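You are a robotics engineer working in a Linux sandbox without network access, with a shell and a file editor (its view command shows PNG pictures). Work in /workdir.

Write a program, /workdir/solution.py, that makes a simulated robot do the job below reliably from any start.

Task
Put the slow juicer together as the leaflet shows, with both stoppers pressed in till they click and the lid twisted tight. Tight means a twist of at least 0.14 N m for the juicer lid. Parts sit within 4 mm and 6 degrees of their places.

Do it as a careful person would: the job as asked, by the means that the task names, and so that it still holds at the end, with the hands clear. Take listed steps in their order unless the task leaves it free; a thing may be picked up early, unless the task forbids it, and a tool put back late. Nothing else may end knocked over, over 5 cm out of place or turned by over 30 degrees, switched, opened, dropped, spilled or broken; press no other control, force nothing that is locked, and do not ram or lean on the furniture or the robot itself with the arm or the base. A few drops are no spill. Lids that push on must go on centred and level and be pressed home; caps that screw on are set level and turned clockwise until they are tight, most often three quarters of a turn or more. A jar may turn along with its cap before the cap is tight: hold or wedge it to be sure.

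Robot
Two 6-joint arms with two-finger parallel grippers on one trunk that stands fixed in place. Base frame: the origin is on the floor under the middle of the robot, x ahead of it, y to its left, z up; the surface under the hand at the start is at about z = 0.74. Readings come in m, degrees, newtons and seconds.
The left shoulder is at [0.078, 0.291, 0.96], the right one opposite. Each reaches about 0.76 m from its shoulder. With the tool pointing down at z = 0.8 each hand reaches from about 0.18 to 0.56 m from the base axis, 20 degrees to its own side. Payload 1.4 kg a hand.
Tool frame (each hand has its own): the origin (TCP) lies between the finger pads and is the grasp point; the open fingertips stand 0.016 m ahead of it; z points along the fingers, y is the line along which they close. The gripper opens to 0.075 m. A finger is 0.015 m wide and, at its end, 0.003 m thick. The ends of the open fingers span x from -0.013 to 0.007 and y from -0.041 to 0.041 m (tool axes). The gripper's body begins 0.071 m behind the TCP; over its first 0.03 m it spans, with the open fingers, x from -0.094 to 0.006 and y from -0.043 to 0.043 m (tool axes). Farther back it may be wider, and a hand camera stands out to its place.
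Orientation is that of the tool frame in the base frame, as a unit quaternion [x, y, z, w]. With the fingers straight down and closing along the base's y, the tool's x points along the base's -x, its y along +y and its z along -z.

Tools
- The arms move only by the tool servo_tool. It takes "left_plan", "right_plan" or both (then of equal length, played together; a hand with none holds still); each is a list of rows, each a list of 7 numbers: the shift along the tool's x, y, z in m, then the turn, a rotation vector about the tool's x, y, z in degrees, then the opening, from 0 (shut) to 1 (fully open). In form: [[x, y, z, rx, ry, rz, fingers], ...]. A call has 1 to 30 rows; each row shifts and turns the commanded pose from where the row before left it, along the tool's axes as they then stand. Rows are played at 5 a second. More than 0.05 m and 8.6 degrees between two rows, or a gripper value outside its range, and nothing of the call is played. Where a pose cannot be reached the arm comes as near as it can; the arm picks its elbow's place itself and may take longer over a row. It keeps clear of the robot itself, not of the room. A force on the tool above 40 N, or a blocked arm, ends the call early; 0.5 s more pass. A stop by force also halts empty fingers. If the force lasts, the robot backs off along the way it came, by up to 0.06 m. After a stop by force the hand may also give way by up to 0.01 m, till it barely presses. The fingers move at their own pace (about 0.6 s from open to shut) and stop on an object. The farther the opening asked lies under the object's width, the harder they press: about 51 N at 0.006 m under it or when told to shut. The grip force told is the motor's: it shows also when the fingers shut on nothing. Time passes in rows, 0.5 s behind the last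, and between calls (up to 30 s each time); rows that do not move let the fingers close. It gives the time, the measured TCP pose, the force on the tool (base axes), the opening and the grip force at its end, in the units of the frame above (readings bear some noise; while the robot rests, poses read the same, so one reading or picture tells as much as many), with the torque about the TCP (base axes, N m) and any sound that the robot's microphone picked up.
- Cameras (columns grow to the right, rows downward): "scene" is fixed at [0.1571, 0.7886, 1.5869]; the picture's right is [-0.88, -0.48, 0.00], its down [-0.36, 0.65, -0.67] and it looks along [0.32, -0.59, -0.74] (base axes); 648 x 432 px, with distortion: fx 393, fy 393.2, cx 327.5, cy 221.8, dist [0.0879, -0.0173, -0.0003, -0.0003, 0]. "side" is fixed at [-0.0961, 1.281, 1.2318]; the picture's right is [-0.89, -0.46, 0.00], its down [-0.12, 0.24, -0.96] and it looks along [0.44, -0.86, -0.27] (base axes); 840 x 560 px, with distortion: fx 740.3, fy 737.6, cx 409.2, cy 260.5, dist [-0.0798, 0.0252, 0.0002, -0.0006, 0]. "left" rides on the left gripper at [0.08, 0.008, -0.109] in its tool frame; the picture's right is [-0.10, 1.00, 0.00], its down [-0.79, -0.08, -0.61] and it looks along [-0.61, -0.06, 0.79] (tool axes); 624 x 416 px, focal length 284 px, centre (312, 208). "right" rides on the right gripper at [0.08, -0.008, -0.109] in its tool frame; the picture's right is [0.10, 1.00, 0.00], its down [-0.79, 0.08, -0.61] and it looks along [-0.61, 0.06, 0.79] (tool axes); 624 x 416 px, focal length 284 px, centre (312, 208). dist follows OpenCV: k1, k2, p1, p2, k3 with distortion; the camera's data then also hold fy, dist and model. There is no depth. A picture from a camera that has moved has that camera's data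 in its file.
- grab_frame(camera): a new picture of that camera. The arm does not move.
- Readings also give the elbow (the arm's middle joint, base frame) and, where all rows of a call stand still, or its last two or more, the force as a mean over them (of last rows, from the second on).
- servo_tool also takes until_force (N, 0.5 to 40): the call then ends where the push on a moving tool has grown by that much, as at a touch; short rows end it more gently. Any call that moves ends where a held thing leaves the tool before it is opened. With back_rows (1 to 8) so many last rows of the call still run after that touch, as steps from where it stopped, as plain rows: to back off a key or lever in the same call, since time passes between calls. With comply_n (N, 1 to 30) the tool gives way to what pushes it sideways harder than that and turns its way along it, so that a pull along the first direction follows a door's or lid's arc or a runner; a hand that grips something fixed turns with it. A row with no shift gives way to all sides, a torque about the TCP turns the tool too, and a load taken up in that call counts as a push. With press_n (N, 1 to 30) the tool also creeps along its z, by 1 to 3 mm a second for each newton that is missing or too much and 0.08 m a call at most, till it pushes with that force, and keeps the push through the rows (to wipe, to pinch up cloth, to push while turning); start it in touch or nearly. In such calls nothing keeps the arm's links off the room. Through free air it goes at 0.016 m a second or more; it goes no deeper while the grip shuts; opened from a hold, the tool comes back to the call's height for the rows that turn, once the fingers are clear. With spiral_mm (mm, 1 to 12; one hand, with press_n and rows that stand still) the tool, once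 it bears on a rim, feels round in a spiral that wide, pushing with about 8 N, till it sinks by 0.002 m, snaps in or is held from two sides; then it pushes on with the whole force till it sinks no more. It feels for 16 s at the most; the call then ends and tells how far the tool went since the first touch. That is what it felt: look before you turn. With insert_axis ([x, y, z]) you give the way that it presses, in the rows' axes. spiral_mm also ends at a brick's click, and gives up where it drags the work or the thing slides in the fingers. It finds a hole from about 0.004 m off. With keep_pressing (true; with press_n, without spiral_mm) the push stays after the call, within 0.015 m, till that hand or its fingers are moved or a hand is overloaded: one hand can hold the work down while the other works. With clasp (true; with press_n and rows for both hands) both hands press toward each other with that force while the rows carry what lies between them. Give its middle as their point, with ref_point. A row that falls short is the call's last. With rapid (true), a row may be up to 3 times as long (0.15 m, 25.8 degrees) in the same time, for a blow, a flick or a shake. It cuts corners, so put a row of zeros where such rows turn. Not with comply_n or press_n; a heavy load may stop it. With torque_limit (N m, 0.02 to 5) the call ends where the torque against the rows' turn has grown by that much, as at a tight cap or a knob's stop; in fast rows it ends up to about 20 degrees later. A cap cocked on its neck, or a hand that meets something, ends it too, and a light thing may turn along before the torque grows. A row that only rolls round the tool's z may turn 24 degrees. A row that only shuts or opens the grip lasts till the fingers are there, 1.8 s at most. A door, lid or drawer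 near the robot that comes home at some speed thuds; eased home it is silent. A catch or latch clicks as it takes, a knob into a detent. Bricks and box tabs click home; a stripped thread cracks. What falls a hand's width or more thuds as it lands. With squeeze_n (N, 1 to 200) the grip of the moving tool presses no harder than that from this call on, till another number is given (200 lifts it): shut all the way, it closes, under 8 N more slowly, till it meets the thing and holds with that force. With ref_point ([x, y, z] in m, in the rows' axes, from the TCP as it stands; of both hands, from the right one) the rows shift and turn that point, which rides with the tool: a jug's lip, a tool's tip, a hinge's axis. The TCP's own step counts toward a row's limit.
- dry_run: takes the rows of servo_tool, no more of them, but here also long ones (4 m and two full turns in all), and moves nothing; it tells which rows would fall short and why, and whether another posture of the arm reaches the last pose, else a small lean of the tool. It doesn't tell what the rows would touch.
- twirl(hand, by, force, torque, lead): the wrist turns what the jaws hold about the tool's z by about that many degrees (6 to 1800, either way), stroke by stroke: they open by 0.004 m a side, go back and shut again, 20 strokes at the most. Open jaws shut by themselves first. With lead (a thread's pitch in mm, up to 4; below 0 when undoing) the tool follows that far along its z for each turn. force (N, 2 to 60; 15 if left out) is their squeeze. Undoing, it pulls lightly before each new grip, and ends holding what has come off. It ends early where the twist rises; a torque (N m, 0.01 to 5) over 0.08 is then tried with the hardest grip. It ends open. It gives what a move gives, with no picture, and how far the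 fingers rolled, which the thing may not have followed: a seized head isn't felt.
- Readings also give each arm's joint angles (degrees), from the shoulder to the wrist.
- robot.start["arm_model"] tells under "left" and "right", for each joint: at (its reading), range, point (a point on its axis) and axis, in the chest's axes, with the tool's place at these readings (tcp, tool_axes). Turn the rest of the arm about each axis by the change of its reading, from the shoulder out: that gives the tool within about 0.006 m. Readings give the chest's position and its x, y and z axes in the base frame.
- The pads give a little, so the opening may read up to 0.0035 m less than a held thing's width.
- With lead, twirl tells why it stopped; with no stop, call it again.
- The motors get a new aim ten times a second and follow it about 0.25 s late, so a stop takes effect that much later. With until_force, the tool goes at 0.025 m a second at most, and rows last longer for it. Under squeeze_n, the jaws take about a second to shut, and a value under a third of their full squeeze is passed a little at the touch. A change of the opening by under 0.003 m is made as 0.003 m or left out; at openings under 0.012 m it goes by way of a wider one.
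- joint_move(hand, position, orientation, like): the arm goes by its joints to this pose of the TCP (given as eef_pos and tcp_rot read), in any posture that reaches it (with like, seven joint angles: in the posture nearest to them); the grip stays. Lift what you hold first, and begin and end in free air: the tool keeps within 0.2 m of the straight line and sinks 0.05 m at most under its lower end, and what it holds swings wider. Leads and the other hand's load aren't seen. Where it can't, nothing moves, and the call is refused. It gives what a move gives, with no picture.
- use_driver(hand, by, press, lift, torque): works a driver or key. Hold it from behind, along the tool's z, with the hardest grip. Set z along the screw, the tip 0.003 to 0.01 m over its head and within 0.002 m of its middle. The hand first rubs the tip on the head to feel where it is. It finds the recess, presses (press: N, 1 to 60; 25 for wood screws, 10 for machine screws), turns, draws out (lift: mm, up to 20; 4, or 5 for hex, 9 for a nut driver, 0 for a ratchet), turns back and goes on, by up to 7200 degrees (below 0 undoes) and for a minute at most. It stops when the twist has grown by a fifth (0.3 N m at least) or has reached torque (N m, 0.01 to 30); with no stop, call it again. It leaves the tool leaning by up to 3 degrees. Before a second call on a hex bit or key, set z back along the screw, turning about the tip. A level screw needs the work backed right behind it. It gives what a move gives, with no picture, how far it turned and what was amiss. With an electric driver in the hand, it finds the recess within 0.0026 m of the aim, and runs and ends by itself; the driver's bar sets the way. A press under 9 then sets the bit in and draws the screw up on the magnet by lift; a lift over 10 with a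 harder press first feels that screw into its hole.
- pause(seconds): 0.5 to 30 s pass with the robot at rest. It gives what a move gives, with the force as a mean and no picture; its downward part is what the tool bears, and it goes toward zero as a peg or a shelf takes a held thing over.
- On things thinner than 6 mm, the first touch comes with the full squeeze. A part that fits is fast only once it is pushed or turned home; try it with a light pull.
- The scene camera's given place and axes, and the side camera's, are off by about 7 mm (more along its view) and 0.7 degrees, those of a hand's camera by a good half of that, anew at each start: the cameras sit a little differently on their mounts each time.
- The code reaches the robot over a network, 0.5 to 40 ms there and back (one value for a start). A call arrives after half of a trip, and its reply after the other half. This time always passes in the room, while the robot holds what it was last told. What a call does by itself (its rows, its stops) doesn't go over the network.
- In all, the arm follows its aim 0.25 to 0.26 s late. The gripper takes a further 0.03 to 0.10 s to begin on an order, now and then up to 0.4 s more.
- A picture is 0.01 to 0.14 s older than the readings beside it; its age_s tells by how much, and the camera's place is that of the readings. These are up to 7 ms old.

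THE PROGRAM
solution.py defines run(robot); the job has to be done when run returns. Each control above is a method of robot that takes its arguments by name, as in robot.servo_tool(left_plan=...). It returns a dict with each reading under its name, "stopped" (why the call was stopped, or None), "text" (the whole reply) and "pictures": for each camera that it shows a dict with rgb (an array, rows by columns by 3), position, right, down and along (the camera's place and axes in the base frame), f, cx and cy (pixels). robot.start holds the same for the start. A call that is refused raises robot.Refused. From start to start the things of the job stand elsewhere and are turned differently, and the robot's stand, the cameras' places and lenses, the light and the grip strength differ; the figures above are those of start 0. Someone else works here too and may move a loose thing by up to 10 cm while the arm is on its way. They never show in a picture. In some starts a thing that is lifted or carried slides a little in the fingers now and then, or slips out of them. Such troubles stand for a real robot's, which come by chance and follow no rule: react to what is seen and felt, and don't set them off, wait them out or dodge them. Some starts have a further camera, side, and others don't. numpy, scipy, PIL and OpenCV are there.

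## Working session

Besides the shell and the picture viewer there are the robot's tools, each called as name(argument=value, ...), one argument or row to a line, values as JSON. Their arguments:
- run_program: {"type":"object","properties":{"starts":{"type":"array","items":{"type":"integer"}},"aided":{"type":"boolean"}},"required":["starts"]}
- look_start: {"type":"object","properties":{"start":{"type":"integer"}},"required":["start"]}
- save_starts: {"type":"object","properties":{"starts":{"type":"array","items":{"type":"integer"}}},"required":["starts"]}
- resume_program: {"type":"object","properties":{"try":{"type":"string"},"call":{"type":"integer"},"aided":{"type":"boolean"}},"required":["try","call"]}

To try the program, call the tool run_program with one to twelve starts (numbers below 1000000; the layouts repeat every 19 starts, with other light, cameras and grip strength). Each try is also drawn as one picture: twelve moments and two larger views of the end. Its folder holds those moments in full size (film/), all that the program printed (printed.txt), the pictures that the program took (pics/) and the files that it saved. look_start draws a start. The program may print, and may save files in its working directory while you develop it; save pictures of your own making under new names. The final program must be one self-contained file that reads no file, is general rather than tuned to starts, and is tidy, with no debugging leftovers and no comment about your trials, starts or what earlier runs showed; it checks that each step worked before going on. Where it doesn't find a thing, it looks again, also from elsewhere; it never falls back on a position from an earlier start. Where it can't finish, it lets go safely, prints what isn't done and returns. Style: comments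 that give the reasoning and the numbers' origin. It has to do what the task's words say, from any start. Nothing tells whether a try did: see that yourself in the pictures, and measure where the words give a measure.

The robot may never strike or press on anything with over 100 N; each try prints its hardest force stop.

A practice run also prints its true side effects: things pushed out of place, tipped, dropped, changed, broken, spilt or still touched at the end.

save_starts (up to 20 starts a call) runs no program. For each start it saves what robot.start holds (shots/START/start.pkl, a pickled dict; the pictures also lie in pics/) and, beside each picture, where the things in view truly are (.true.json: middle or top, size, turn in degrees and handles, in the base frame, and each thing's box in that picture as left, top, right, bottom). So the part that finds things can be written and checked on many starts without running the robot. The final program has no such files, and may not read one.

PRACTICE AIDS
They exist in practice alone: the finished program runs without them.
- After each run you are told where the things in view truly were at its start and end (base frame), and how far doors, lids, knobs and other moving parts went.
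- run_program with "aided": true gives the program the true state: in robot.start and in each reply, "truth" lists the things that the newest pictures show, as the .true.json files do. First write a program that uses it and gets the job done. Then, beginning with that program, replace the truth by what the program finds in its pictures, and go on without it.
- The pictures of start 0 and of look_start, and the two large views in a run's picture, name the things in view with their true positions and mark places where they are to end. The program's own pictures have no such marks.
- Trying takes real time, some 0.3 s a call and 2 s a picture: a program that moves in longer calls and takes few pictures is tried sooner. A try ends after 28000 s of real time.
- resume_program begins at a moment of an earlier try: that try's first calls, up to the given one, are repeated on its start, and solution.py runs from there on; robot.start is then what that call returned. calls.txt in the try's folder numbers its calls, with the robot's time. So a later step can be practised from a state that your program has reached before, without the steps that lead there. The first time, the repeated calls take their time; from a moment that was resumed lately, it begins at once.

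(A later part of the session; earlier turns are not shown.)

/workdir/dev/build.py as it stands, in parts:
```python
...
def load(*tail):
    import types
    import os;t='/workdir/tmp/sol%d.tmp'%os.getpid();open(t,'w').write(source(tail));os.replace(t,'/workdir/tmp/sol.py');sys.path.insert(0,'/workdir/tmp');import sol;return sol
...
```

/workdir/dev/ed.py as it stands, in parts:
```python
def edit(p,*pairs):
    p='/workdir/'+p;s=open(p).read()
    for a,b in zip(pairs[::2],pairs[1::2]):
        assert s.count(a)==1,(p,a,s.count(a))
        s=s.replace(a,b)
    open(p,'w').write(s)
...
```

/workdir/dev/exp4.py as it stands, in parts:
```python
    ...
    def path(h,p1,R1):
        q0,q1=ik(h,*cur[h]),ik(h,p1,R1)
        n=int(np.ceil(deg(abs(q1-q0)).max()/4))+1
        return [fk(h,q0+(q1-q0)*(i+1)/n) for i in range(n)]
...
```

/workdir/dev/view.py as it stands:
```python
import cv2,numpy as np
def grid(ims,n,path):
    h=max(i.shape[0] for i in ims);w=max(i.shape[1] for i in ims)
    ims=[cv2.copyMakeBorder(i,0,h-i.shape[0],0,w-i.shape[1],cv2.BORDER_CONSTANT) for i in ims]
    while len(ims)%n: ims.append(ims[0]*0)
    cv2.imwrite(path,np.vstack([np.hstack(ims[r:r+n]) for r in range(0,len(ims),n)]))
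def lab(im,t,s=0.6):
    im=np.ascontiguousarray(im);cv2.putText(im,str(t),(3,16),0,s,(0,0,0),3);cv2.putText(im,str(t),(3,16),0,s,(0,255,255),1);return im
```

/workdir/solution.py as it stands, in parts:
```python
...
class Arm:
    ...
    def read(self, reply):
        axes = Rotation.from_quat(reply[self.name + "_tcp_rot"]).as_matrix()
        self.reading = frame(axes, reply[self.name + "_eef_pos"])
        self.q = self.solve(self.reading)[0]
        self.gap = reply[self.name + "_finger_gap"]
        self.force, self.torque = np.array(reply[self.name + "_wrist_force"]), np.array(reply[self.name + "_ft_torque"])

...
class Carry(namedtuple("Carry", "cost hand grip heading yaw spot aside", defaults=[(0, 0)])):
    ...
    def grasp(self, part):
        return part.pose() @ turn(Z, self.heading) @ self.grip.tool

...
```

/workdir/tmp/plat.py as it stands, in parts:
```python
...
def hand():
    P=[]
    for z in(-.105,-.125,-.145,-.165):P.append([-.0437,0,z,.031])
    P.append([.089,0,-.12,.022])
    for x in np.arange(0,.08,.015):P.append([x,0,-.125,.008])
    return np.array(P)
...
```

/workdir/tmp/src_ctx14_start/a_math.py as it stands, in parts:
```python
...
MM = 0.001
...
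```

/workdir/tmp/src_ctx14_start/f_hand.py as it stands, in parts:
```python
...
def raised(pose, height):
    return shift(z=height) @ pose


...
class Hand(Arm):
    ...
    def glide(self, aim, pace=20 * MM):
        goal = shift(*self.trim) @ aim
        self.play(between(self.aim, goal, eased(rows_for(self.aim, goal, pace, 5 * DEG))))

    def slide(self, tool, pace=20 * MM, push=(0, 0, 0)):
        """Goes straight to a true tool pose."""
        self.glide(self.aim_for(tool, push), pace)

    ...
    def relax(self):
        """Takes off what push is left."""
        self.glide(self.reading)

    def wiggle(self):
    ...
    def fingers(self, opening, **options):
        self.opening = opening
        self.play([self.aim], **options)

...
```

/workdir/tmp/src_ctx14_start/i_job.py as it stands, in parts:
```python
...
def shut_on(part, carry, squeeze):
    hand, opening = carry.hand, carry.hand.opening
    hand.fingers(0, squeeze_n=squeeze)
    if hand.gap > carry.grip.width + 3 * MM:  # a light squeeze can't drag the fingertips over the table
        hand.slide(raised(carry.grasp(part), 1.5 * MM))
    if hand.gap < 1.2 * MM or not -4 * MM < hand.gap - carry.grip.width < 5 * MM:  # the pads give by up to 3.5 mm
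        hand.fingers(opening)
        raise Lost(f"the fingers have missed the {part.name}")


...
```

```bash
cd /workdir && cat src/a_math.py src/c_arm.py; python3 dev/build.py; python3 -m pyflakes solution.py 2>&1 | head; grep -n -i -E "truth|open\(|pickle|DEV|start [0-9]|trial|earlier run|debug" solution.py; awk 'length>120' solution.py | wc -l; grep -n "print" solution.py
```

```text
"""Puts the slow juicer together in the leaflet's order."""
from collections import namedtuple
from contextlib import suppress
from functools import cached_property, lru_cache
from itertools import chain, islice, product

import cv2
import numpy as np
from numpy.linalg import inv, norm
from scipy.sparse.csgraph import dijkstra
from scipy.spatial import cKDTree
from scipy.spatial.distance import cdist
from scipy.spatial.transform import Rotation

MM = 0.001
DEG = np.pi / 180
TABLE = 0.74  # height of the table top, from the task
X, Y, Z = 0, 1, 2


class Trouble(Exception):
    """A step didn't come out as it should."""


class Lost(Trouble):
    """A part isn't where it is thought to be."""


class Dropped(Lost):
    """A part has left the fingers."""


class NoWay(Trouble):
    """An arm can't get somewhere; it hasn't moved."""


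# ---------------------------------------------------------------------------
# Poses are 4 x 4 matrices. All helpers also take stacks of them.
# ---------------------------------------------------------------------------

def shift(x=0.0, y=0.0, z=0.0):
    offset = np.stack(np.broadcast_arrays(x, y, z), -1)
    pose = np.zeros(offset.shape[:-1] + (4, 4)) + np.eye(4)
    pose[..., :3, 3] = offset
    return pose


def turn(axis, angle):
    pose = np.zeros(np.shape(angle) + (4, 4)) + np.eye(4)
    i, j = (axis + 1) % 3, (axis + 2) % 3
    pose[..., i, i] = pose[..., j, j] = np.cos(angle)
    pose[..., j, i], pose[..., i, j] = np.sin(angle), -np.sin(angle)
    return pose


def frame(axes, origin):
    pose = shift(*origin)
    pose[:3, :3] = Rotation.from_matrix(axes).as_matrix()
    return pose


def nudge(step):
    """The pose for six numbers: a shift and a rotation vector."""
    pose = shift(*np.moveaxis(step[..., :3], -1, 0))
    pose[..., :3, :3] = Rotation.from_rotvec(np.array(step[..., 3:])).as_matrix()
    return pose


def step_between(a, b):
    """The six numbers that lead from pose a to pose b, in a's axes."""
    pose = inv(a) @ b
    return np.concatenate([pose[..., :3, 3], Rotation.from_matrix(pose[..., :3, :3]).as_rotvec()], -1)


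def between(a, b, shares):
    return a @ nudge(np.multiply.outer(shares, step_between(a, b)))


def apply(pose, points):
    moved = np.asarray(points) @ np.swapaxes(pose[..., :3, :3], -1, -2)
    return moved + (pose[..., :3, 3] if np.ndim(points) == 1 else pose[..., None, :3, 3])


def unit(v):
    return v / np.maximum(norm(v, axis=-1, keepdims=True), 1e-12)


def wrap(angle, period=2 * np.pi):
    return (angle + period / 2) % period - period / 2


def yaw_of(pose):
    return np.arctan2(pose[1, 0] - pose[0, 1], pose[0, 0] + pose[1, 1])


def lean_of(pose):
    return np.arccos(np.clip(pose[2, 2], -1, 1))


def footprint(points):
    return cv2.convexHull(np.float32(points[:, :2]))


def spread(across, up, lean, yaw):
    """Standard deviations of a pose, given in mm and degrees."""
    return np.array([across * MM, across * MM, up * MM, lean * DEG, lean * DEG, yaw * DEG])


def tool_at(x, y, z, heading, tilt):
    """A tool pose with the fingers closing level, tilted from straight down toward the heading."""
    return shift(x, y, z) @ turn(Z, heading) @ turn(Y, np.pi - tilt)


# ---------------------------------------------------------------------------
# The arms: geometry, and the errors that lie between their readings and the truth.
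# ---------------------------------------------------------------------------

# Lengths and joint ranges are those of robot.start["arm_model"], the ranges less about 3 degrees.
UPPER_ARM, FOREARM, FOREARM_SET, WRIST = 0.264, 0.245, 0.06, 0.074
TOOL = shift(0.0437, 0, 0.1664)
JOINT_LOW = np.array([-145, -85, 15, -86, 5, -115]) * DEG
JOINT_HIGH = np.array([170, 115, 172, 86, 175, 115]) * DEG
STIFFNESS = np.array([400, 400, 350, 18, 20, 15])  # N m per radian, from leaning on the table
FULL_GAP = 0.075

# A finger in slices, in mm and tool axes, as measured in the hand's own picture:
# z, lowest x, highest x, and its thickness at those two.
FINGER = np.array([(16.5, -6, 5.5, 2.4, 2.4), (1.5, -19, 6, 3, 5.2), (-11, -31, 6, 3, 7.4), (-38, -57, 6, 4, 19),
                   (-46, -68, 7, 6, 22.5), (-56, -94, 7.7, 22.7, 22.7), (-66, -94, 7.7, 22.7, 22.7)]) * MM
# What touches things is its convex hull, as the torques show when its flank is pressed on.
FINGER_HULL = np.array([FINGER[0], np.array([-46, -82, 7.4, 20, 22.5]) * MM, *FINGER[-2:]])
# Its outline in the picture (x, distance from the pad's face, z), for finding the camera's mount.
FINGER_OUTLINE = np.array([(-55.8, 3, -37.5), (-24.4, 0.5, -4.3), (-6.1, 0.1, 16.1), (5, 0.2, 16.7), (6, 2.4, 15.9),
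                           (5.8, 5.2, 1.5), (6, 7.4, -11.3), (5.5, 22.1, -45.4), (7.7, 22.7, -54)]) * MM
CARRIAGE = np.array([(x, y, z) for x in (-94, 7) for y in (-52, 52) for z in (-101, -66)]) * MM


def finger_slices(gap, levels=FINGER[:, 0], finger=FINGER):
    """Corners of the fingers' slices: (finger, slice, corner, xyz)."""
    x0, x1, t0, t1 = (np.interp(-levels, -finger[:, 0], column) for column in finger.T[1:])
    one = np.array([(x0, 0 * t0, levels), (x1, 0 * t1, levels), (x1, t1, levels), (x0, t0, levels)])
    one = one.transpose(2, 0, 1) + [0, gap / 2, 0]
    return np.array([one, one * [1, -1, 1]])


@lru_cache
def hand_balls(gap):
    """The hand as balls (x, y, z, radius) in tool axes. The fingers are points, too close for a wall to pass."""
    edges = finger_slices(gap, np.arange(16.5, -60, -3) * MM, FINGER_HULL)
    balls = [(*corner, 0) for corner in edges.reshape(-1, 3)]
    for finger in finger_slices(gap, np.array([16.5, 9, 1.5, -7, -16, -26, -37, -50, -65]) * MM, FINGER_HULL):
        for corners in finger:
            spacing = 0.006 + 0.14 * (FINGER[0, 0] - corners[0, 2])
            for a, b in zip(corners, np.roll(corners, -1, 0)):
                n = int(np.ceil(norm(b - a) / spacing))
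                balls += [(*(a + (b - a) * i / n), 0) for i in range(1, n)]
    balls += [(x, y, -0.083, 0.018) for x in (-0.08, -0.056, -0.032, -0.008) for y in np.linspace(-0.036, 0.036, 4)]
    balls += [(-0.0437, 0, z, 0.031) for z in (-0.11, -0.135, -0.16, -0.18)]  # the gripper's motor
    balls += [(x, 0, -0.128, 0.009) for x in np.arange(-0.005, 0.075, 0.012)]  # the camera's boom
    return np.array(balls + [(0.089, 0, -0.121, 0.021)])  # the camera


# Balls on the links: link number, place in that link's axes, radius.
LINK_BALLS = np.array([(0, 0, 0, -0.06, 0.045), (1, 0, 0, 0, 0.05), (2, 0, 0, 0, 0.05), (3, 0, 0, 0, 0.04)]
                      + [(1, 0, 0, z, 0.038) for z in (0.055, 0.105, 0.16, 0.21)]
                      + [(2, -FOREARM_SET, 0, z, 0.036) for z in (0.03, 0.075, 0.12, 0.16, 0.2)]
                      + [(3, -0.047, 0, WRIST, 0.037), (3, -0.03, 0, 0.03, 0.03)])


class Arm:
    """One arm. Its share of the world's state vector holds the errors of its readings."""
    # Joint offsets, pose of the foot, sag per N m, camera mount, and what is left at any one posture.
    OFFSET, FOOT, SAG, MOUNT, LOCAL = slice(0, 6), slice(6, 12), slice(12, 18), slice(18, 24), slice(24, 30)
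    # Their means and spreads, from comparing readings with pictures of known things.
    MEAN = np.r_[np.zeros(10), -0.7 * DEG, 0, np.array([0, 0.03, 0.07, 0.3, 0.5, 0]) * DEG, np.zeros(12)]
    SPREAD = np.r_[np.array([0.6, 0.7, 0.8, 2.2, 1.5, 3.2]) * DEG, spread(7, 7, 0.5, 0.3),
                   np.array([0.01, 0.04, 0.08, 0.2, 0.3, 0.01]) * DEG, spread(3, 5, 0.3, 0.3),
                   spread(0.6, 0.6, 0.2, 0.2)]

    def __init__(self, world, name):
        self.world, self.name = world, name
        self.side = 1 if name == "left" else -1
        self.shoulder = np.array([0.06, 0.3 * self.side, 0.96])
        self.state = world.enlarge(self.MEAN, self.SPREAD)
        right = unit(np.array([-0.097 * self.side, 0.995, 0]))
        along = unit(np.array([-0.608, -0.0592 * self.side, 0.7915]))
        self.mount = frame(np.c_[right, np.cross(along, right), along], (0.08, 0.0075 * self.side, -0.109))
        self.read(world.robot.start)
        self.aim, self.opening = self.reading, FULL_GAP
        self.q_seen = self.q
        self.load, self.trim = None, np.zeros(3)

    def read(self, reply):
        axes = Rotation.from_quat(reply[self.name + "_tcp_rot"]).as_matrix()
        self.reading = frame(axes, reply[self.name + "_eef_pos"])
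        self.q = self.solve(self.reading)[0]
        self.gap = reply[self.name + "_finger_gap"]
        self.force, self.torque = np.array(reply[self.name + "_wrist_force"]), np.array(reply[self.name + "_ft_torque"])

    def links(self, q):
        """Frames of the six links and the tool, by the arm's drawing."""
        q, side = np.moveaxis(q, -1, 0), self.side
        frames = [shift(*self.shoulder) @ turn(Z, -side * q[0])]
        for link in (shift(0.02) @ turn(Y, q[1]), shift(z=UPPER_ARM) @ turn(Y, q[2]),
                     shift(-FOREARM_SET, 0, FOREARM) @ turn(Y, q[3]),
                     shift(z=WRIST) @ turn(X, side * (np.pi / 2 - q[4])), turn(Z, -side * q[5]), TOOL):
            frames.append(frames[-1] @ link)
        return frames

    def solve(self, tool):
        """Joint angles for a tool pose, elbow up and bent by 6 degrees at least, and the reach that is to spare."""
        wrist = tool @ inv(TOOL)
        x, y, z = np.moveaxis(wrist[..., :3, 3] - self.shoulder, -1, 0)
        bearing = np.arctan2(y, x)
        axes = turn(Z, -bearing) @ wrist
        pitch = wrap(np.arctan2(axes[..., 0, 2], axes[..., 2, 2]) - 0.75 * np.pi) + 0.75 * np.pi
        out, up = np.hypot(x, y) - 0.02 - WRIST * np.sin(pitch), z - WRIST * np.cos(pitch)
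        forearm = np.hypot(FOREARM, FOREARM_SET)
        cosine = (out ** 2 + up ** 2 - UPPER_ARM ** 2 - forearm ** 2) / (2 * UPPER_ARM * forearm)
        bend = np.arccos(np.clip(cosine, -1, np.cos(6 * DEG)))
        lift = np.arctan2(out, up) - np.arctan2(forearm * np.sin(bend), UPPER_ARM + forearm * np.cos(bend))
        elbow = bend + np.arctan2(FOREARM_SET, FOREARM)
        swivel = np.pi / 2 + self.side * np.arcsin(np.clip(axes[..., 1, 2], -1, 1))
        roll = -self.side * np.arctan2(axes[..., 1, 0], axes[..., 1, 1])
        q = np.stack([-self.side * bearing, lift, elbow, pitch - lift - elbow, swivel, roll], -1)
        return q, UPPER_ARM + forearm - np.hypot(out, up)

    def joint_error(self, q, errors):
        """The joints' offsets, and their sag under the links' weight (kg and places fitted to pictures)."""
        frames, torque = self.links(q), np.zeros(np.shape(q))
        for link, mass, place in ((1, 1.4, (0, 0, 0.13)), (2, 0.98, (-0.05, 0, 0.12)),
                                  (3, 0.47, (0, 0, 0.06)), (5, 1.0, (0.01, 0, 0.07))):
            for joint in range(1, min(link, 4) + 1):
                axis = frames[joint][..., :3, Y] if joint < 4 else -self.side * frames[joint][..., :3, X]
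                lever = apply(frames[link], place) - frames[joint][..., :3, 3]
                torque[..., joint] += 9.81 * mass * np.cross(lever, axis)[..., Z]
        return errors[..., self.OFFSET] + errors[..., self.SAG] * torque

    def foot(self, errors):
        return shift(*self.shoulder) @ nudge(errors[..., self.FOOT]) @ shift(*-self.shoulder)

    def true_links(self, q, state=None):
        errors = (self.world.state if state is None else state)[..., self.state]
        frames = self.foot(errors) @ np.array(self.links(q + self.joint_error(q, errors)))
        frames[-1] = frames[-1] @ nudge(errors[..., self.LOCAL])
        return frames

    def pose(self, state=None):
        """Where the tool truly is."""
        return self.true_links(self.q, state)[-1]

    def joints_for(self, tool):
        """The joint readings at which the tool truly has this pose, and their room to the limits.

        Each 1.5 mm of spare reach after the first count like a degree of room."""
        errors = self.world.state[self.state]
        q, spare = self.solve(inv(self.foot(errors)) @ tool @ inv(nudge(errors[self.LOCAL])))
        q = q - self.joint_error(q, errors)
        return q, np.minimum(np.minimum(q - JOINT_LOW, JOINT_HIGH - q).min(-1), (spare / (1.5 * MM) - 1) * DEG)

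    def link_balls(self, frames):
        places = [apply(frames[int(ball[0])], ball[1:4]) for ball in LINK_BALLS]
        return np.stack(places, -2), LINK_BALLS[:, 4]

    def balls(self, q):
        """The whole arm, coarsely, at these joint readings."""
        frames, hand = self.true_links(q), hand_balls(round(self.gap, 3))
        hand = np.vstack([hand[hand[:, 3] > 0], [(-0.03, 0, -0.04, 0.055), (0, 0, 0, 0.012 + self.gap / 2)]])
        places, radii = self.link_balls(frames)
        return np.vstack([places, apply(frames[-1], hand[:, :3])]), np.r_[radii, hand[:, 3]]

2268 lines
python3.13: No module named pyflakes
105:    """Standard deviations of a pose, given in mm and degrees."""
379:# The arms: geometry, and the errors that lie between their readings and the truth.
1132:    before, trials = (world.state, world.covariance, part.rest, part.parent, part.play), []
1149:                trials.append((quality + 0.3 * vote, (world.state, world.covariance, part.rest, None, play)))
1150:    _, best = max([(0, before), *trials], key=lambda trial: trial[0])
1152:    part.known = bool(trials)
0
100:def footprint(points):
185:        hull, middle, poses = footprint(np.r_[profile, profile * [-1, 1]])[:, 0], self.skin.mean(0), []
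1119:    """How bright the tray is where PULP and JUICE would be printed if they were on this side."""
1511:    taken = [footprint(apply(pose, shape.skin)) for shape, pose in world.things(part)] + world.reserved
1735:    world.table = footprint(np.vstack([apply(part.pose(), part.shape.skin) for part in parts if part.step]))
2150:            world.reserved = [footprint(apply(base.pose() @ draw.moves, base.shape.skin).reshape(-1, 3))]
2265:        print(f"Giving up, as {trouble}. Not done:", ", ".join(name for name in STEPS if not world.parts[name].done))
```

```bash
cd /workdir && python3 - <<'E'
import sys,re;sys.path.insert(0,'dev')
from ed import *
p='/workdir/src/e_xfind.py';s=open(p).read();s=re.sub(r'\btrials\b','matches',s);s=re.sub(r'\btrial\b','match',s);open(p,'w').write(s)
edit('src/i_job.py','''    hand.fingers(0, squeeze_n=squeeze)
    if hand.gap > carry.grip.width + 3 * MM:  # a light squeeze can't drag the fingertips over the table
        hand.slide(raised(carry.grasp(part), 1.5 * MM))
''','''    with suppress(Trouble):  # stopped or not, the gap tells whether the part is held
        hand.fingers(0, squeeze_n=squeeze)
        if hand.gap > carry.grip.width + 3 * MM:  # a light squeeze can't drag the fingertips over the table
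            hand.slide(raised(carry.grasp(part), 1.5 * MM))
''')
edit('src/f_hand.py','''        """Takes off what push is left."""
        self.glide(self.reading)
''','''        """Takes off what push is left. A stop by force does the same."""
        with suppress(Trouble):
            self.glide(self.reading)
''')
edit('src/a_math.py','''"""Puts the slow juicer together in the leaflet's order."""
''','''"""Puts the slow juicer together in the leaflet's order.

The arms' readings are off by millimetres and degrees, so all is done by sight: the parts' shapes are fitted to the
pictures, and each fit corrects both the part's pose and the arm's errors. A part counts as done once it is seen on
its seat, has clicked or is felt to be tight. One that is moved or slips is sought and taken again.
"""
''')
E
grep -n "relax()" src/*.py; python3 dev/build.py; awk 'length>120' solution.py | wc -l; python3 - <<'E'
import ast,re
s=open('/workdir/solution.py').read();t=ast.parse(s)
names=[n.name for n in ast.walk(t) if isinstance(n,(ast.FunctionDef,ast.ClassDef))]+[a.asname or a.name for n in ast.walk(t) if isinstance(n,(ast.Import,ast.ImportFrom)) for a in n.names]+[x.id for n in t.body if isinstance(n,ast.Assign) for g in n.targets for x in ast.walk(g) if isinstance(x,ast.Name)]
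print([n for n in names if len(re.findall(r'\b%s\b'%re.escape(n),s))<2])
E
```

```text
src/i_job.py:138:    hand.relax()
src/i_job.py:207:        hand.relax()
src/j_base.py:87:    hand.relax()
2275 lines
0
['run']
```

run_program(
  starts=[184,185,186,187,188,189],
)

```text
start 184: the program ran to its end; ended at 803 s after 609 calls; force stops 0; side effects: none; picture: runs/060_start184/film.png
truly, at the start (base frame, m): juicer base middle [0.57, -0.01, 0.818], turned -90.0 degrees; juice cup middle [0.473, -0.426, 0.783], turned -97.0 degrees; pulp cup middle [0.355, 0.111, 0.783], turned -87.0 degrees; cup sieve middle [0.427, -0.126, 0.752], turned -100.0 degrees; juicer bowl middle [0.807, 0.211, 0.769], turned 78.0 degrees; shaft seal middle [0.684, -0.133, 0.744], turned -140.0 degrees; wiper cage middle [0.482, 0.232, 0.773], turned 115.0 degrees; juicing screen middle [0.406, 0.391, 0.779], turned 70.0 degrees; auger middle [0.354, -0.284, 0.784], turned -87.0 degrees; hopper middle [0.63, -0.432, 0.762], turned 108.0 degrees; pusher middle [0.387, -0.418, 0.788], turned -179.0 degrees; spout stopper middle [0.336, -0.122, 0.75], turned -151.0 degrees; spout stopper middle [0.359, 0.018, 0.75], turned 104.0 degrees; juicer lid middle [0.527, -0.26, 0.792], turned -170.0 degrees
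truly, at the end (base frame, m): juicer base middle [0.545, 0.005, 0.818], turned -75.0 degrees; juice cup middle [0.571, -0.088, 0.795], turned -1.0 degrees; pulp cup middle [0.521, 0.1, 0.795], turned -102.0 degrees; cup sieve middle [0.572, -0.089, 0.836], turned -65.0 degrees; juicer bowl middle [0.545, 0.007, 0.894], turned -76.0 degrees; wiper cage middle [0.545, 0.006, 0.902], turned 103.0 degrees; juicing screen middle [0.545, 0.007, 0.908], turned 21.0 degrees; auger middle [0.545, 0.005, 0.922], turned -69.0 degrees; hopper middle [0.545, 0.007, 1.027], turned 160.0 degrees; pusher middle [0.546, 0.006, 1.019], turned -155.0 degrees; spout stopper middle [0.526, 0.084, 0.896], turned -146.0 degrees; spout stopper middle [0.564, -0.071, 0.896], turned 119.0 degrees; juicer lid middle [0.545, 0.007, 0.967], turned 34.0 degrees

start 185: the program ran to its end; ended at 657 s after 503 calls; force stops 0; side effects: none; picture: runs/060_start185/film.png
truly, at the start (base frame, m): juicer base middle [0.471, 0.059, 0.818], turned -86.0 degrees; juice cup middle [0.349, -0.299, 0.783], turned 127.0 degrees; pulp cup middle [0.234, 0.154, 0.783], turned 73.0 degrees; cup sieve middle [0.318, -0.031, 0.752], turned 171.0 degrees; juicer bowl middle [0.694, 0.221, 0.769], turned 48.0 degrees; shaft seal middle [0.45, -0.119, 0.744], turned 96.0 degrees; wiper cage middle [0.377, 0.28, 0.773], turned -72.0 degrees; juicing screen middle [0.423, 0.473, 0.779], turned -110.0 degrees; auger middle [0.397, -0.2, 0.784], turned -20.0 degrees; hopper middle [0.556, -0.367, 0.762], turned -18.0 degrees; pusher middle [0.299, -0.181, 0.788], turned -103.0 degrees; spout stopper middle [0.339, -0.124, 0.75], turned -73.0 degrees; spout stopper middle [0.422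, -0.273, 0.75], turned -126.0 degrees; juicer lid middle [0.567, -0.202, 0.792], turned 99.0 degrees
truly, at the end (base frame, m): juicer base middle [0.471, 0.059, 0.818], turned -86.0 degrees; juice cup middle [0.479, -0.037, 0.795], turned -168.0 degrees; pulp cup middle [0.465, 0.156, 0.795], turned -2.0 degrees; cup sieve middle [0.478, -0.037, 0.836], turned -175.0 degrees; juicer bowl middle [0.472, 0.061, 0.894], turned -87.0 degrees; wiper cage middle [0.471, 0.061, 0.902], turned -85.0 degrees; juicing screen middle [0.471, 0.06, 0.908], turned -171.0 degrees; auger middle [0.471, 0.059, 0.921], turned -22.0 degrees; hopper middle [0.472, 0.061, 1.027], turned 33.0 degrees; pusher middle [0.473, 0.06, 1.019], turned -69.0 degrees; spout stopper middle [0.467, 0.141, 0.896], turned -89.0 degrees; juicer lid middle [0.472, 0.061, 0.967], turned -71.0 degrees

start 186: the program ran to its end; ended at 807 s after 609 calls; force stops 0; side effects: none; picture: runs/060_start186/film.png
truly, at the start (base frame, m): juicer base middle [0.621, 0.042, 0.818], turned 1.0 degrees; juice cup middle [0.577, -0.338, 0.783], turned -75.0 degrees; pulp cup middle [0.326, -0.199, 0.783], turned -99.0 degrees; cup sieve middle [0.327, -0.054, 0.752], turned 159.0 degrees; juicer bowl middle [0.712, 0.285, 0.769], turned 178.0 degrees; shaft seal middle [0.419, -0.272, 0.744], turned -45.0 degrees; wiper cage middle [0.418, 0.274, 0.773], turned 5.0 degrees; juicing screen middle [0.49, 0.454, 0.779], turned -140.0 degrees; auger middle [0.365, 0.075, 0.784], turned 49.0 degrees; hopper middle [0.477, -0.485, 0.762], turned 124.0 degrees; pusher middle [0.492, -0.369, 0.788], turned 129.0 degrees; spout stopper middle [0.376, -0.394, 0.75], turned 72.0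 degrees; spout stopper middle [0.353, -0.345, 0.75], turned 106.0 degrees; juicer lid middle [0.478, -0.131, 0.792], turned 97.0 degrees
truly, at the end (base frame, m): juicer base middle [0.463, 0.053, 0.818], turned -9.0 degrees; juice cup middle [0.561, 0.038, 0.795], turned -14.0 degrees; pulp cup middle [0.367, 0.068, 0.795], turned -69.0 degrees; cup sieve middle [0.562, 0.037, 0.836], turned -171.0 degrees; juicer bowl middle [0.462, 0.054, 0.894], turned -10.0 degrees; wiper cage middle [0.462, 0.054, 0.902], turned -11.0 degrees; juicing screen middle [0.463, 0.054, 0.908], turned 176.0 degrees; auger middle [0.464, 0.054, 0.922], turned 52.0 degrees; hopper middle [0.462, 0.054, 1.027], turned -171.0 degrees; pusher middle [0.462, 0.054, 1.019], turned 177.0 degrees; spout stopper middle [0.541, 0.039, 0.896], turned 154.0 degrees; spout stopper middle [0.383, 0.068, 0.896], turned 126.0 degrees; juicer lid middle [0.462, 0.054, 0.967], turned -64.0 degrees

start 187: the program ran to its end; ended at 700 s after 531 calls; force stops 0; side effects: none; picture: runs/060_start187/film.png
truly, at the start (base frame, m): juicer base middle [0.583, 0.209, 0.818], turned 116.0 degrees; juice cup middle [0.268, -0.335, 0.783], turned -148.0 degrees; pulp cup middle [0.351, 0.226, 0.783], turned -70.0 degrees; cup sieve middle [0.262, 0.163, 0.752], turned 82.0 degrees; juicer bowl middle [0.623, 0.468, 0.769], turned 154.0 degrees; shaft seal middle [0.294, 0.09, 0.744], turned -56.0 degrees; wiper cage middle [0.326, 0.377, 0.773], turned -5.0 degrees; juicing screen middle [0.311, 0.542, 0.779], turned -179.0 degrees; auger middle [0.37, 0.022, 0.784], turned 108.0 degrees; hopper middle [0.453, -0.31, 0.762], turned -52.0 degrees; pusher middle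 [0.259, -0.014, 0.788], turned 37.0 degrees; spout stopper middle [0.342, -0.217, 0.75], turned -1.0 degrees; spout stopper middle [0.301, -0.172, 0.75], turned -12.0 degrees; juicer lid middle [0.503, -0.12, 0.792], turned 125.0 degrees
truly, at the end (base frame, m): juicer base middle [0.583, 0.209, 0.818], turned 116.0 degrees; juice cup middle [0.541, 0.297, 0.795], turned -101.0 degrees; pulp cup middle [0.625, 0.121, 0.795], turned -74.0 degrees; cup sieve middle [0.541, 0.297, 0.836], turned 98.0 degrees; juicer bowl middle [0.583, 0.208, 0.894], turned 115.0 degrees; wiper cage middle [0.583, 0.209, 0.902], turned -65.0 degrees; juicing screen middle [0.582, 0.209, 0.908], turned 134.0 degrees; auger middle [0.583, 0.209, 0.921], turned 122.0 degrees; hopper middle [0.584, 0.208, 1.027], turned 9.0 degrees; pusher middle [0.584, 0.208, 1.019], turned 112.0 degrees; spout stopper middle [0.55, 0.281, 0.896], turned 13.0 degrees; spout stopper middle [0.617, 0.136, 0.896], turned 125.0 degrees; juicer lid middle [0.583, 0.208, 0.967], turned -21.0 degrees

start 188: the program ran to its end; ended at 717 s after 565 calls; force stops 0; side effects: none; picture: runs/060_start188/film.png
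truly, at the start (base frame, m): juicer base middle [0.472, -0.052, 0.818], turned -91.0 degrees; juice cup middle [0.389, -0.398, 0.783], turned -179.0 degrees; pulp cup middle [0.266, 0.02, 0.783], turned 123.0 degrees; cup sieve middle [0.322, -0.083, 0.752], turned 80.0 degrees; juicer bowl middle [0.663, 0.227, 0.769], turned 120.0 degrees; shaft seal middle [0.61, -0.133, 0.744], turned -36.0 degrees; wiper cage middle [0.379, 0.223, 0.773], turned -8.0 degrees; juicing screen middle [0.445, 0.359, 0.779], turned 29.0 degrees; auger middle [0.344, -0.168, 0.784], turned -10.0 degrees; hopper middle [0.625, -0.541, 0.762], turned -69.0 degrees; pusher middle [0.476, -0.496, 0.788], turned -47.0 degrees; spout stopper middle [0.323, -0.439, 0.75], turned -101.0 degrees; spout stopper middle [0.372, -0.315, 0.75], turned 73.0 degrees; juicer lid middle [0.566, -0.343, 0.792], turned -73.0 degrees
truly, at the end (base frame, m): juicer base middle [0.472, -0.052, 0.818], turned -91.0 degrees; juice cup middle [0.47, -0.15, 0.795], turned -101.0 degrees; pulp cup middle [0.475, 0.045, 0.795], turned 121.0 degrees; cup sieve middle [0.469, -0.15, 0.836], turned 79.0 degrees; juicer bowl middle [0.472, -0.053, 0.894], turned -92.0 degrees; wiper cage middle [0.471, -0.053, 0.902], turned -93.0 degrees; juicing screen middle [0.471, -0.054, 0.908], turned -15.0 degrees; auger middle [0.472, -0.052, 0.921], turned -26.0 degrees; hopper middle [0.471, -0.052, 1.027], turned -11.0 degrees; pusher middle [0.472, -0.052, 1.019], turned 10.0 degrees; spout stopper middle [0.468, -0.133, 0.896], turned 150.0 degrees; juicer lid middle [0.472, -0.053, 0.967], turned 133.0 degrees

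start 189: the program ran to its end; ended at 690 s after 535 calls; force stops 0; side effects: none; picture: runs/060_start189/film.png
truly, at the start (base frame, m): juicer base middle [0.512, 0.089, 0.818], turned -84.0 degrees; juice cup middle [0.249, -0.386, 0.783], turned 127.0 degrees; pulp cup middle [0.267, 0.166, 0.783], turned -101.0 degrees; cup sieve middle [0.234, -0.077, 0.752], turned 87.0 degrees; juicer bowl middle [0.494, 0.364, 0.769], turned 58.0 degrees; shaft seal middle [0.324, -0.345, 0.744], turned 54.0 degrees; wiper cage middle [0.306, 0.292, 0.773], turned 135.0 degrees; juicing screen middle [0.321, 0.055, 0.779], turned 177.0 degrees; auger middle [0.354, -0.057, 0.784], turned -173.0 degrees; hopper middle [0.475, -0.418, 0.762], turned 153.0 degrees; pusher middle [0.35, -0.167, 0.788], turned 102.0 degrees; spout stopper middle [0.41, -0.122, 0.75], turned 14.0 degrees; spout stopper middle [0.221, -0.213, 0.75], turned -45.0 degrees; juicer lid middle [0.474, -0.244, 0.792], turned -89.0 degrees
truly, at the end (base frame, m): juicer base middle [0.512, 0.089, 0.818], turned -84.0 degrees; juice cup middle [0.522, -0.007, 0.795], turned -68.0 degrees; cup sieve middle [0.523, -0.006, 0.836], turned 24.0 degrees; juicer bowl middle [0.512, 0.09, 0.894], turned -85.0 degrees; wiper cage middle [0.512, 0.091, 0.902], turned 94.0 degrees; juicing screen middle [0.512, 0.09, 0.908], turned -177.0 degrees; auger middle [0.511, 0.089, 0.921], turned -147.0 degrees; hopper middle [0.512, 0.091, 1.027], turned -157.0 degrees; pusher middle [0.512, 0.09, 1.019], turned 140.0 degrees; spout stopper middle [0.519, 0.011, 0.896], turned 111.0 degrees; juicer lid middle [0.512, 0.09, 0.967], turned 115.0 degrees
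```

```bash
cd /workdir && cp solution.py tmp/final_a.py; cat runs/060*/printed.txt | wc -c; ls runs/060_start185 runs/060_start185/film; ls runs/060_start185/pics | tail -8; sed -n '1,3p;200,215p' runs/060_start185/calls.txt | cut -c1-200; cat dev/upics.py
```

```text
0
runs/060_start185:
calls.txt
film
film.png
pics
printed.txt
solution.py

runs/060_start185/film:
00_0s.png
01_30s.png
02_102s.png
03_134s.png
04_203s.png
05_248s.png
06_340s.png
07_418s.png
08_471s.png
09_513s.png
10_596s.png
11_657s.png
517_side.json
517_side.png
520_left.json
520_left.png
532_left.json
532_left.png
536_left.json
536_left.png
1 3.6 s servo_tool
2 6.4 s servo_tool
3 6.4 s grab_frame
200 295.9 s servo_tool
201 298.6 s servo_tool
202 298.6 s grab_frame
203 299.0 s grab_frame
204 299.0 s grab_frame
205 299.5 s grab_frame
206 301.9 s servo_tool
207 301.9 s grab_frame
208 303.3 s servo_tool
209 304.4 s servo_tool
210 304.4 s grab_frame
211 305.9 s servo_tool
212 307.9 s servo_tool
213 309.4 s servo_tool
214 309.4 s grab_frame
215 313.9 s servo_tool
# pictures of an unrecorded run by call number
import sys,glob,cv2;sys.path.insert(0,'dev')
from view import *
run=sys.argv[1];calls=[int(l.split()[0]) for l in open(f'runs/{run}/calls.txt') if 'grab' in l]
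fs=[f for f in sorted(glob.glob(f'runs/{run}/pics/*.png')) if not f.split('/')[-1].startswith('000')]
print(len(calls),len(fs))
crop=eval(sys.argv[4]) if len(sys.argv)>4 else (0,624,0,416,1);ims=[]
for c,f in zip(calls,fs):
    if c in eval(sys.argv[2]):
        im=cv2.imread(f)
        if 'left' in f or 'right' in f: im=im[crop[2]:crop[3],crop[0]:crop[1]][::-1,::-1]
        ims.append(lab(cv2.resize(im,None,fx=crop[4],fy=crop[4],interpolation=cv2.INTER_CUBIC),f'{c}'))
grid(ims,int(sys.argv[3]),'tmp/a.png');print(len(ims))
```

View /workdir/runs/060_start189/film.png

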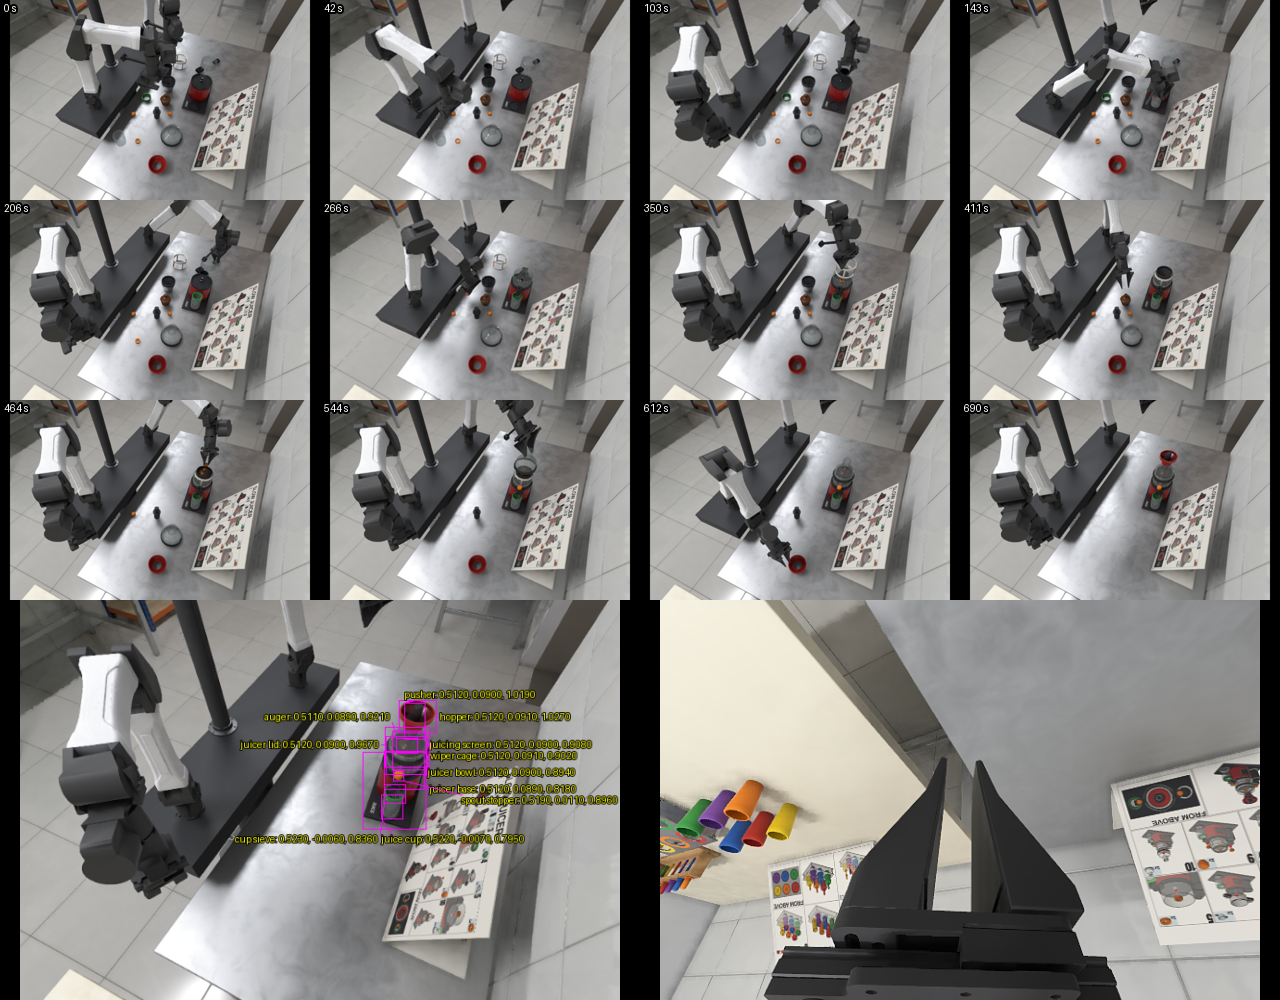

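```bash
cd /workdir && cat runs/060_start185/pics/536_left.json | cut -c1-500; cat > dev/endcheck.py <<'E'
# crops of seal, stoppers and cups in an unaided run. usage: RUN:x,y,yaw ...
import sys,glob,json,cv2,numpy as np;sys.path.insert(0,'/workdir/dev')
from view import *
ims=[]
for a in sys.argv[1:]:
    run,p=a.split(':');x,y,yaw=map(float,p.split(','));c,s=np.cos(np.radians(yaw)),np.sin(np.radians(yaw))
    fs=sorted(glob.glob(f'/workdir/runs/{run}/pics/*.png'),key=lambda f:int(f.split('/')[-1].split('_')[0]))
    def crop(f,d,z,size):
        j=json.load(open(f[:-3]+'json'));P=np.array([x+c*d,y+s*d,z])-j['position'];P=np.array([j['right'],j['down'],j['along']])@P
        if P[2]<.08: return None,9
        im=cv2.imread(f);u=P[:2]/P[2]*j['f']+[j['cx'],j['cy']];r=size/P[2]*j['f']
        if min(u)<r*.4 or u[0]>im.shape[1]-r*.4 or u[1]>im.shape[0]-r*.4: return None,9
        im=cv2.resize(cv2.getRectSubPix(im,(int(2*r),)*2,tuple(map(float,u))),(200,200),interpolation=cv2.INTER_CUBIC)
        return np.ascontiguousarray(im[::-1,::-1] if 'left' in f or 'right' in f else im),np.linalg.norm(P)
    def orange(im):
        h=cv2.cvtColor(im[55:145,55:145],cv2.COLOR_BGR2HSV);return ((h[...,0]>8)&(h[...,0]<24)&(h[...,1]>120)&(h[...,2]>110)).mean()
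    n=len(fs)
    for d,z,size,sel,far in (0,.873,.05,fs[:int(.55*n)],.3),(-.08,.896,.055,fs,.4),(-.08,.896,.055,fs,1.6),(.08,.896,.055,fs,.4),(.08,.896,.055,fs,1.6):
        out=np.zeros((200,200,3),np.uint8)
        for f in sel[::-1]:
            im,r=crop(f,d,z,size)
            if r<far and (far<1 or r>.4) and orange(im)>.08:
                if far>1: im=crop(f,d*1.1,.84,.1)[0]
                if im is None: continue
                out=lab(im,run[9:]+' '+f.split('/')[-1][:-4]);break
        ims.append(out)
grid(ims,5,'/workdir/tmp/a.png')
E
timeout 500 python3 dev/endcheck.py 060_start184:.545,.005,-75 060_start185:.471,.059,-86 060_start186:.463,.053,-9 060_start187:.583,.209,116 060_start188:.472,-.052,-91 060_start189:.512,.089,-84
```

```text
{"position": [0.3387, 0.1409, 1.1234], "right": [0.5328, 0.8396, 0.1062], "down": [-0.0252, -0.1097, 0.9937], "along": [0.846, -0.532, -0.0373], "f": 284.4, "cx": 312.0, "cy": 208.0, "age_s": 0.101}
```

View /workdir/tmp/a.png

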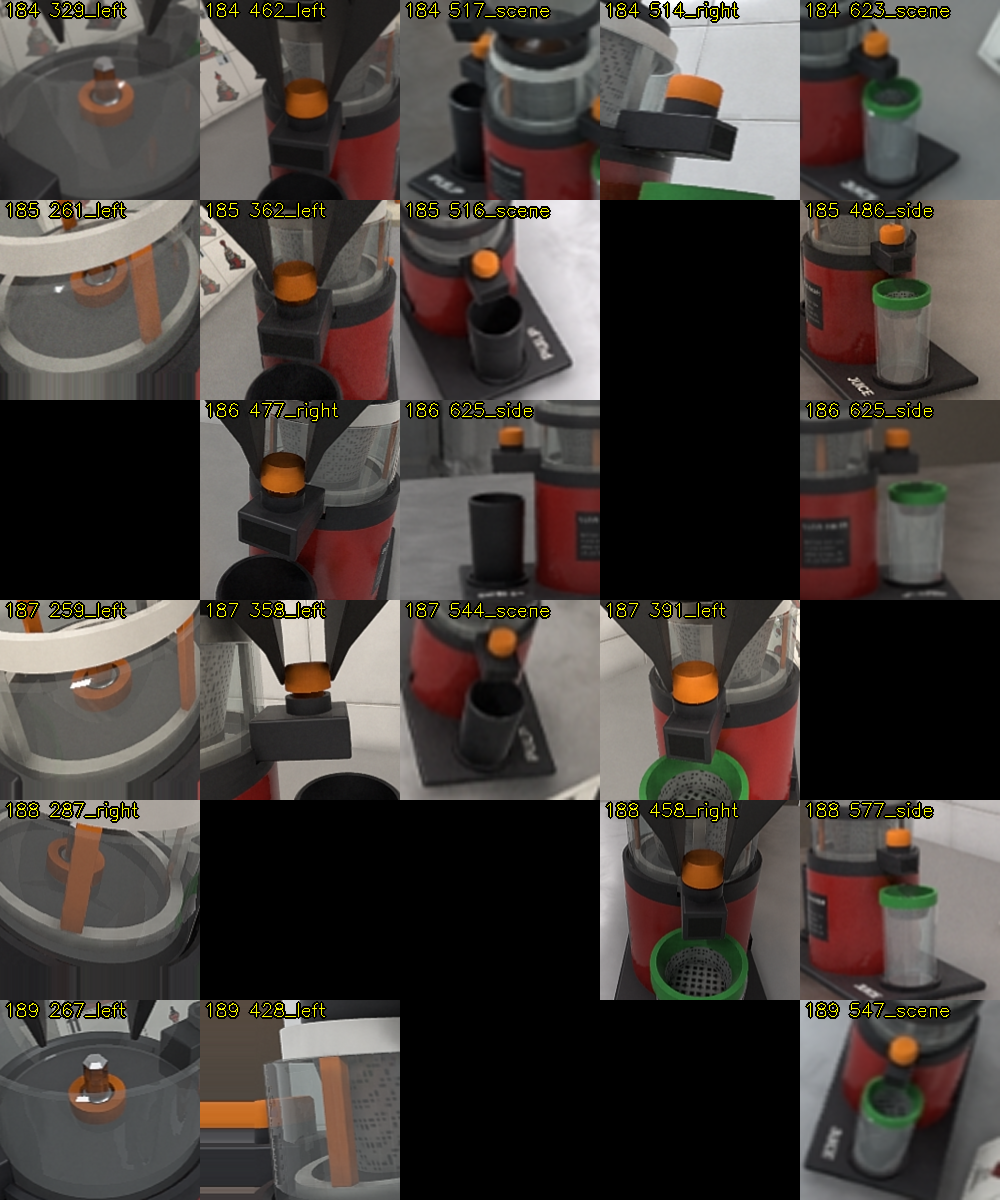

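```bash
cd /workdir && sed -i 's/im\[55:145,55:145\]/im[35:165,35:165]/; s/(h\[...,1\]>120)&(h\[...,2\]>110)/(h[...,1]>110)\&(h[...,2]>75)/; s/orange(im)>.08/orange(im)>.04/; s/fs\[:int(.55\*n)\]/fs[:n-105]/' dev/endcheck.py && timeout 500 python3 dev/endcheck.py 060_start186:.463,.053,-9 060_start188:.472,-.052,-91 060_start189:.512,.089,-84
```

```text
(no output)
```

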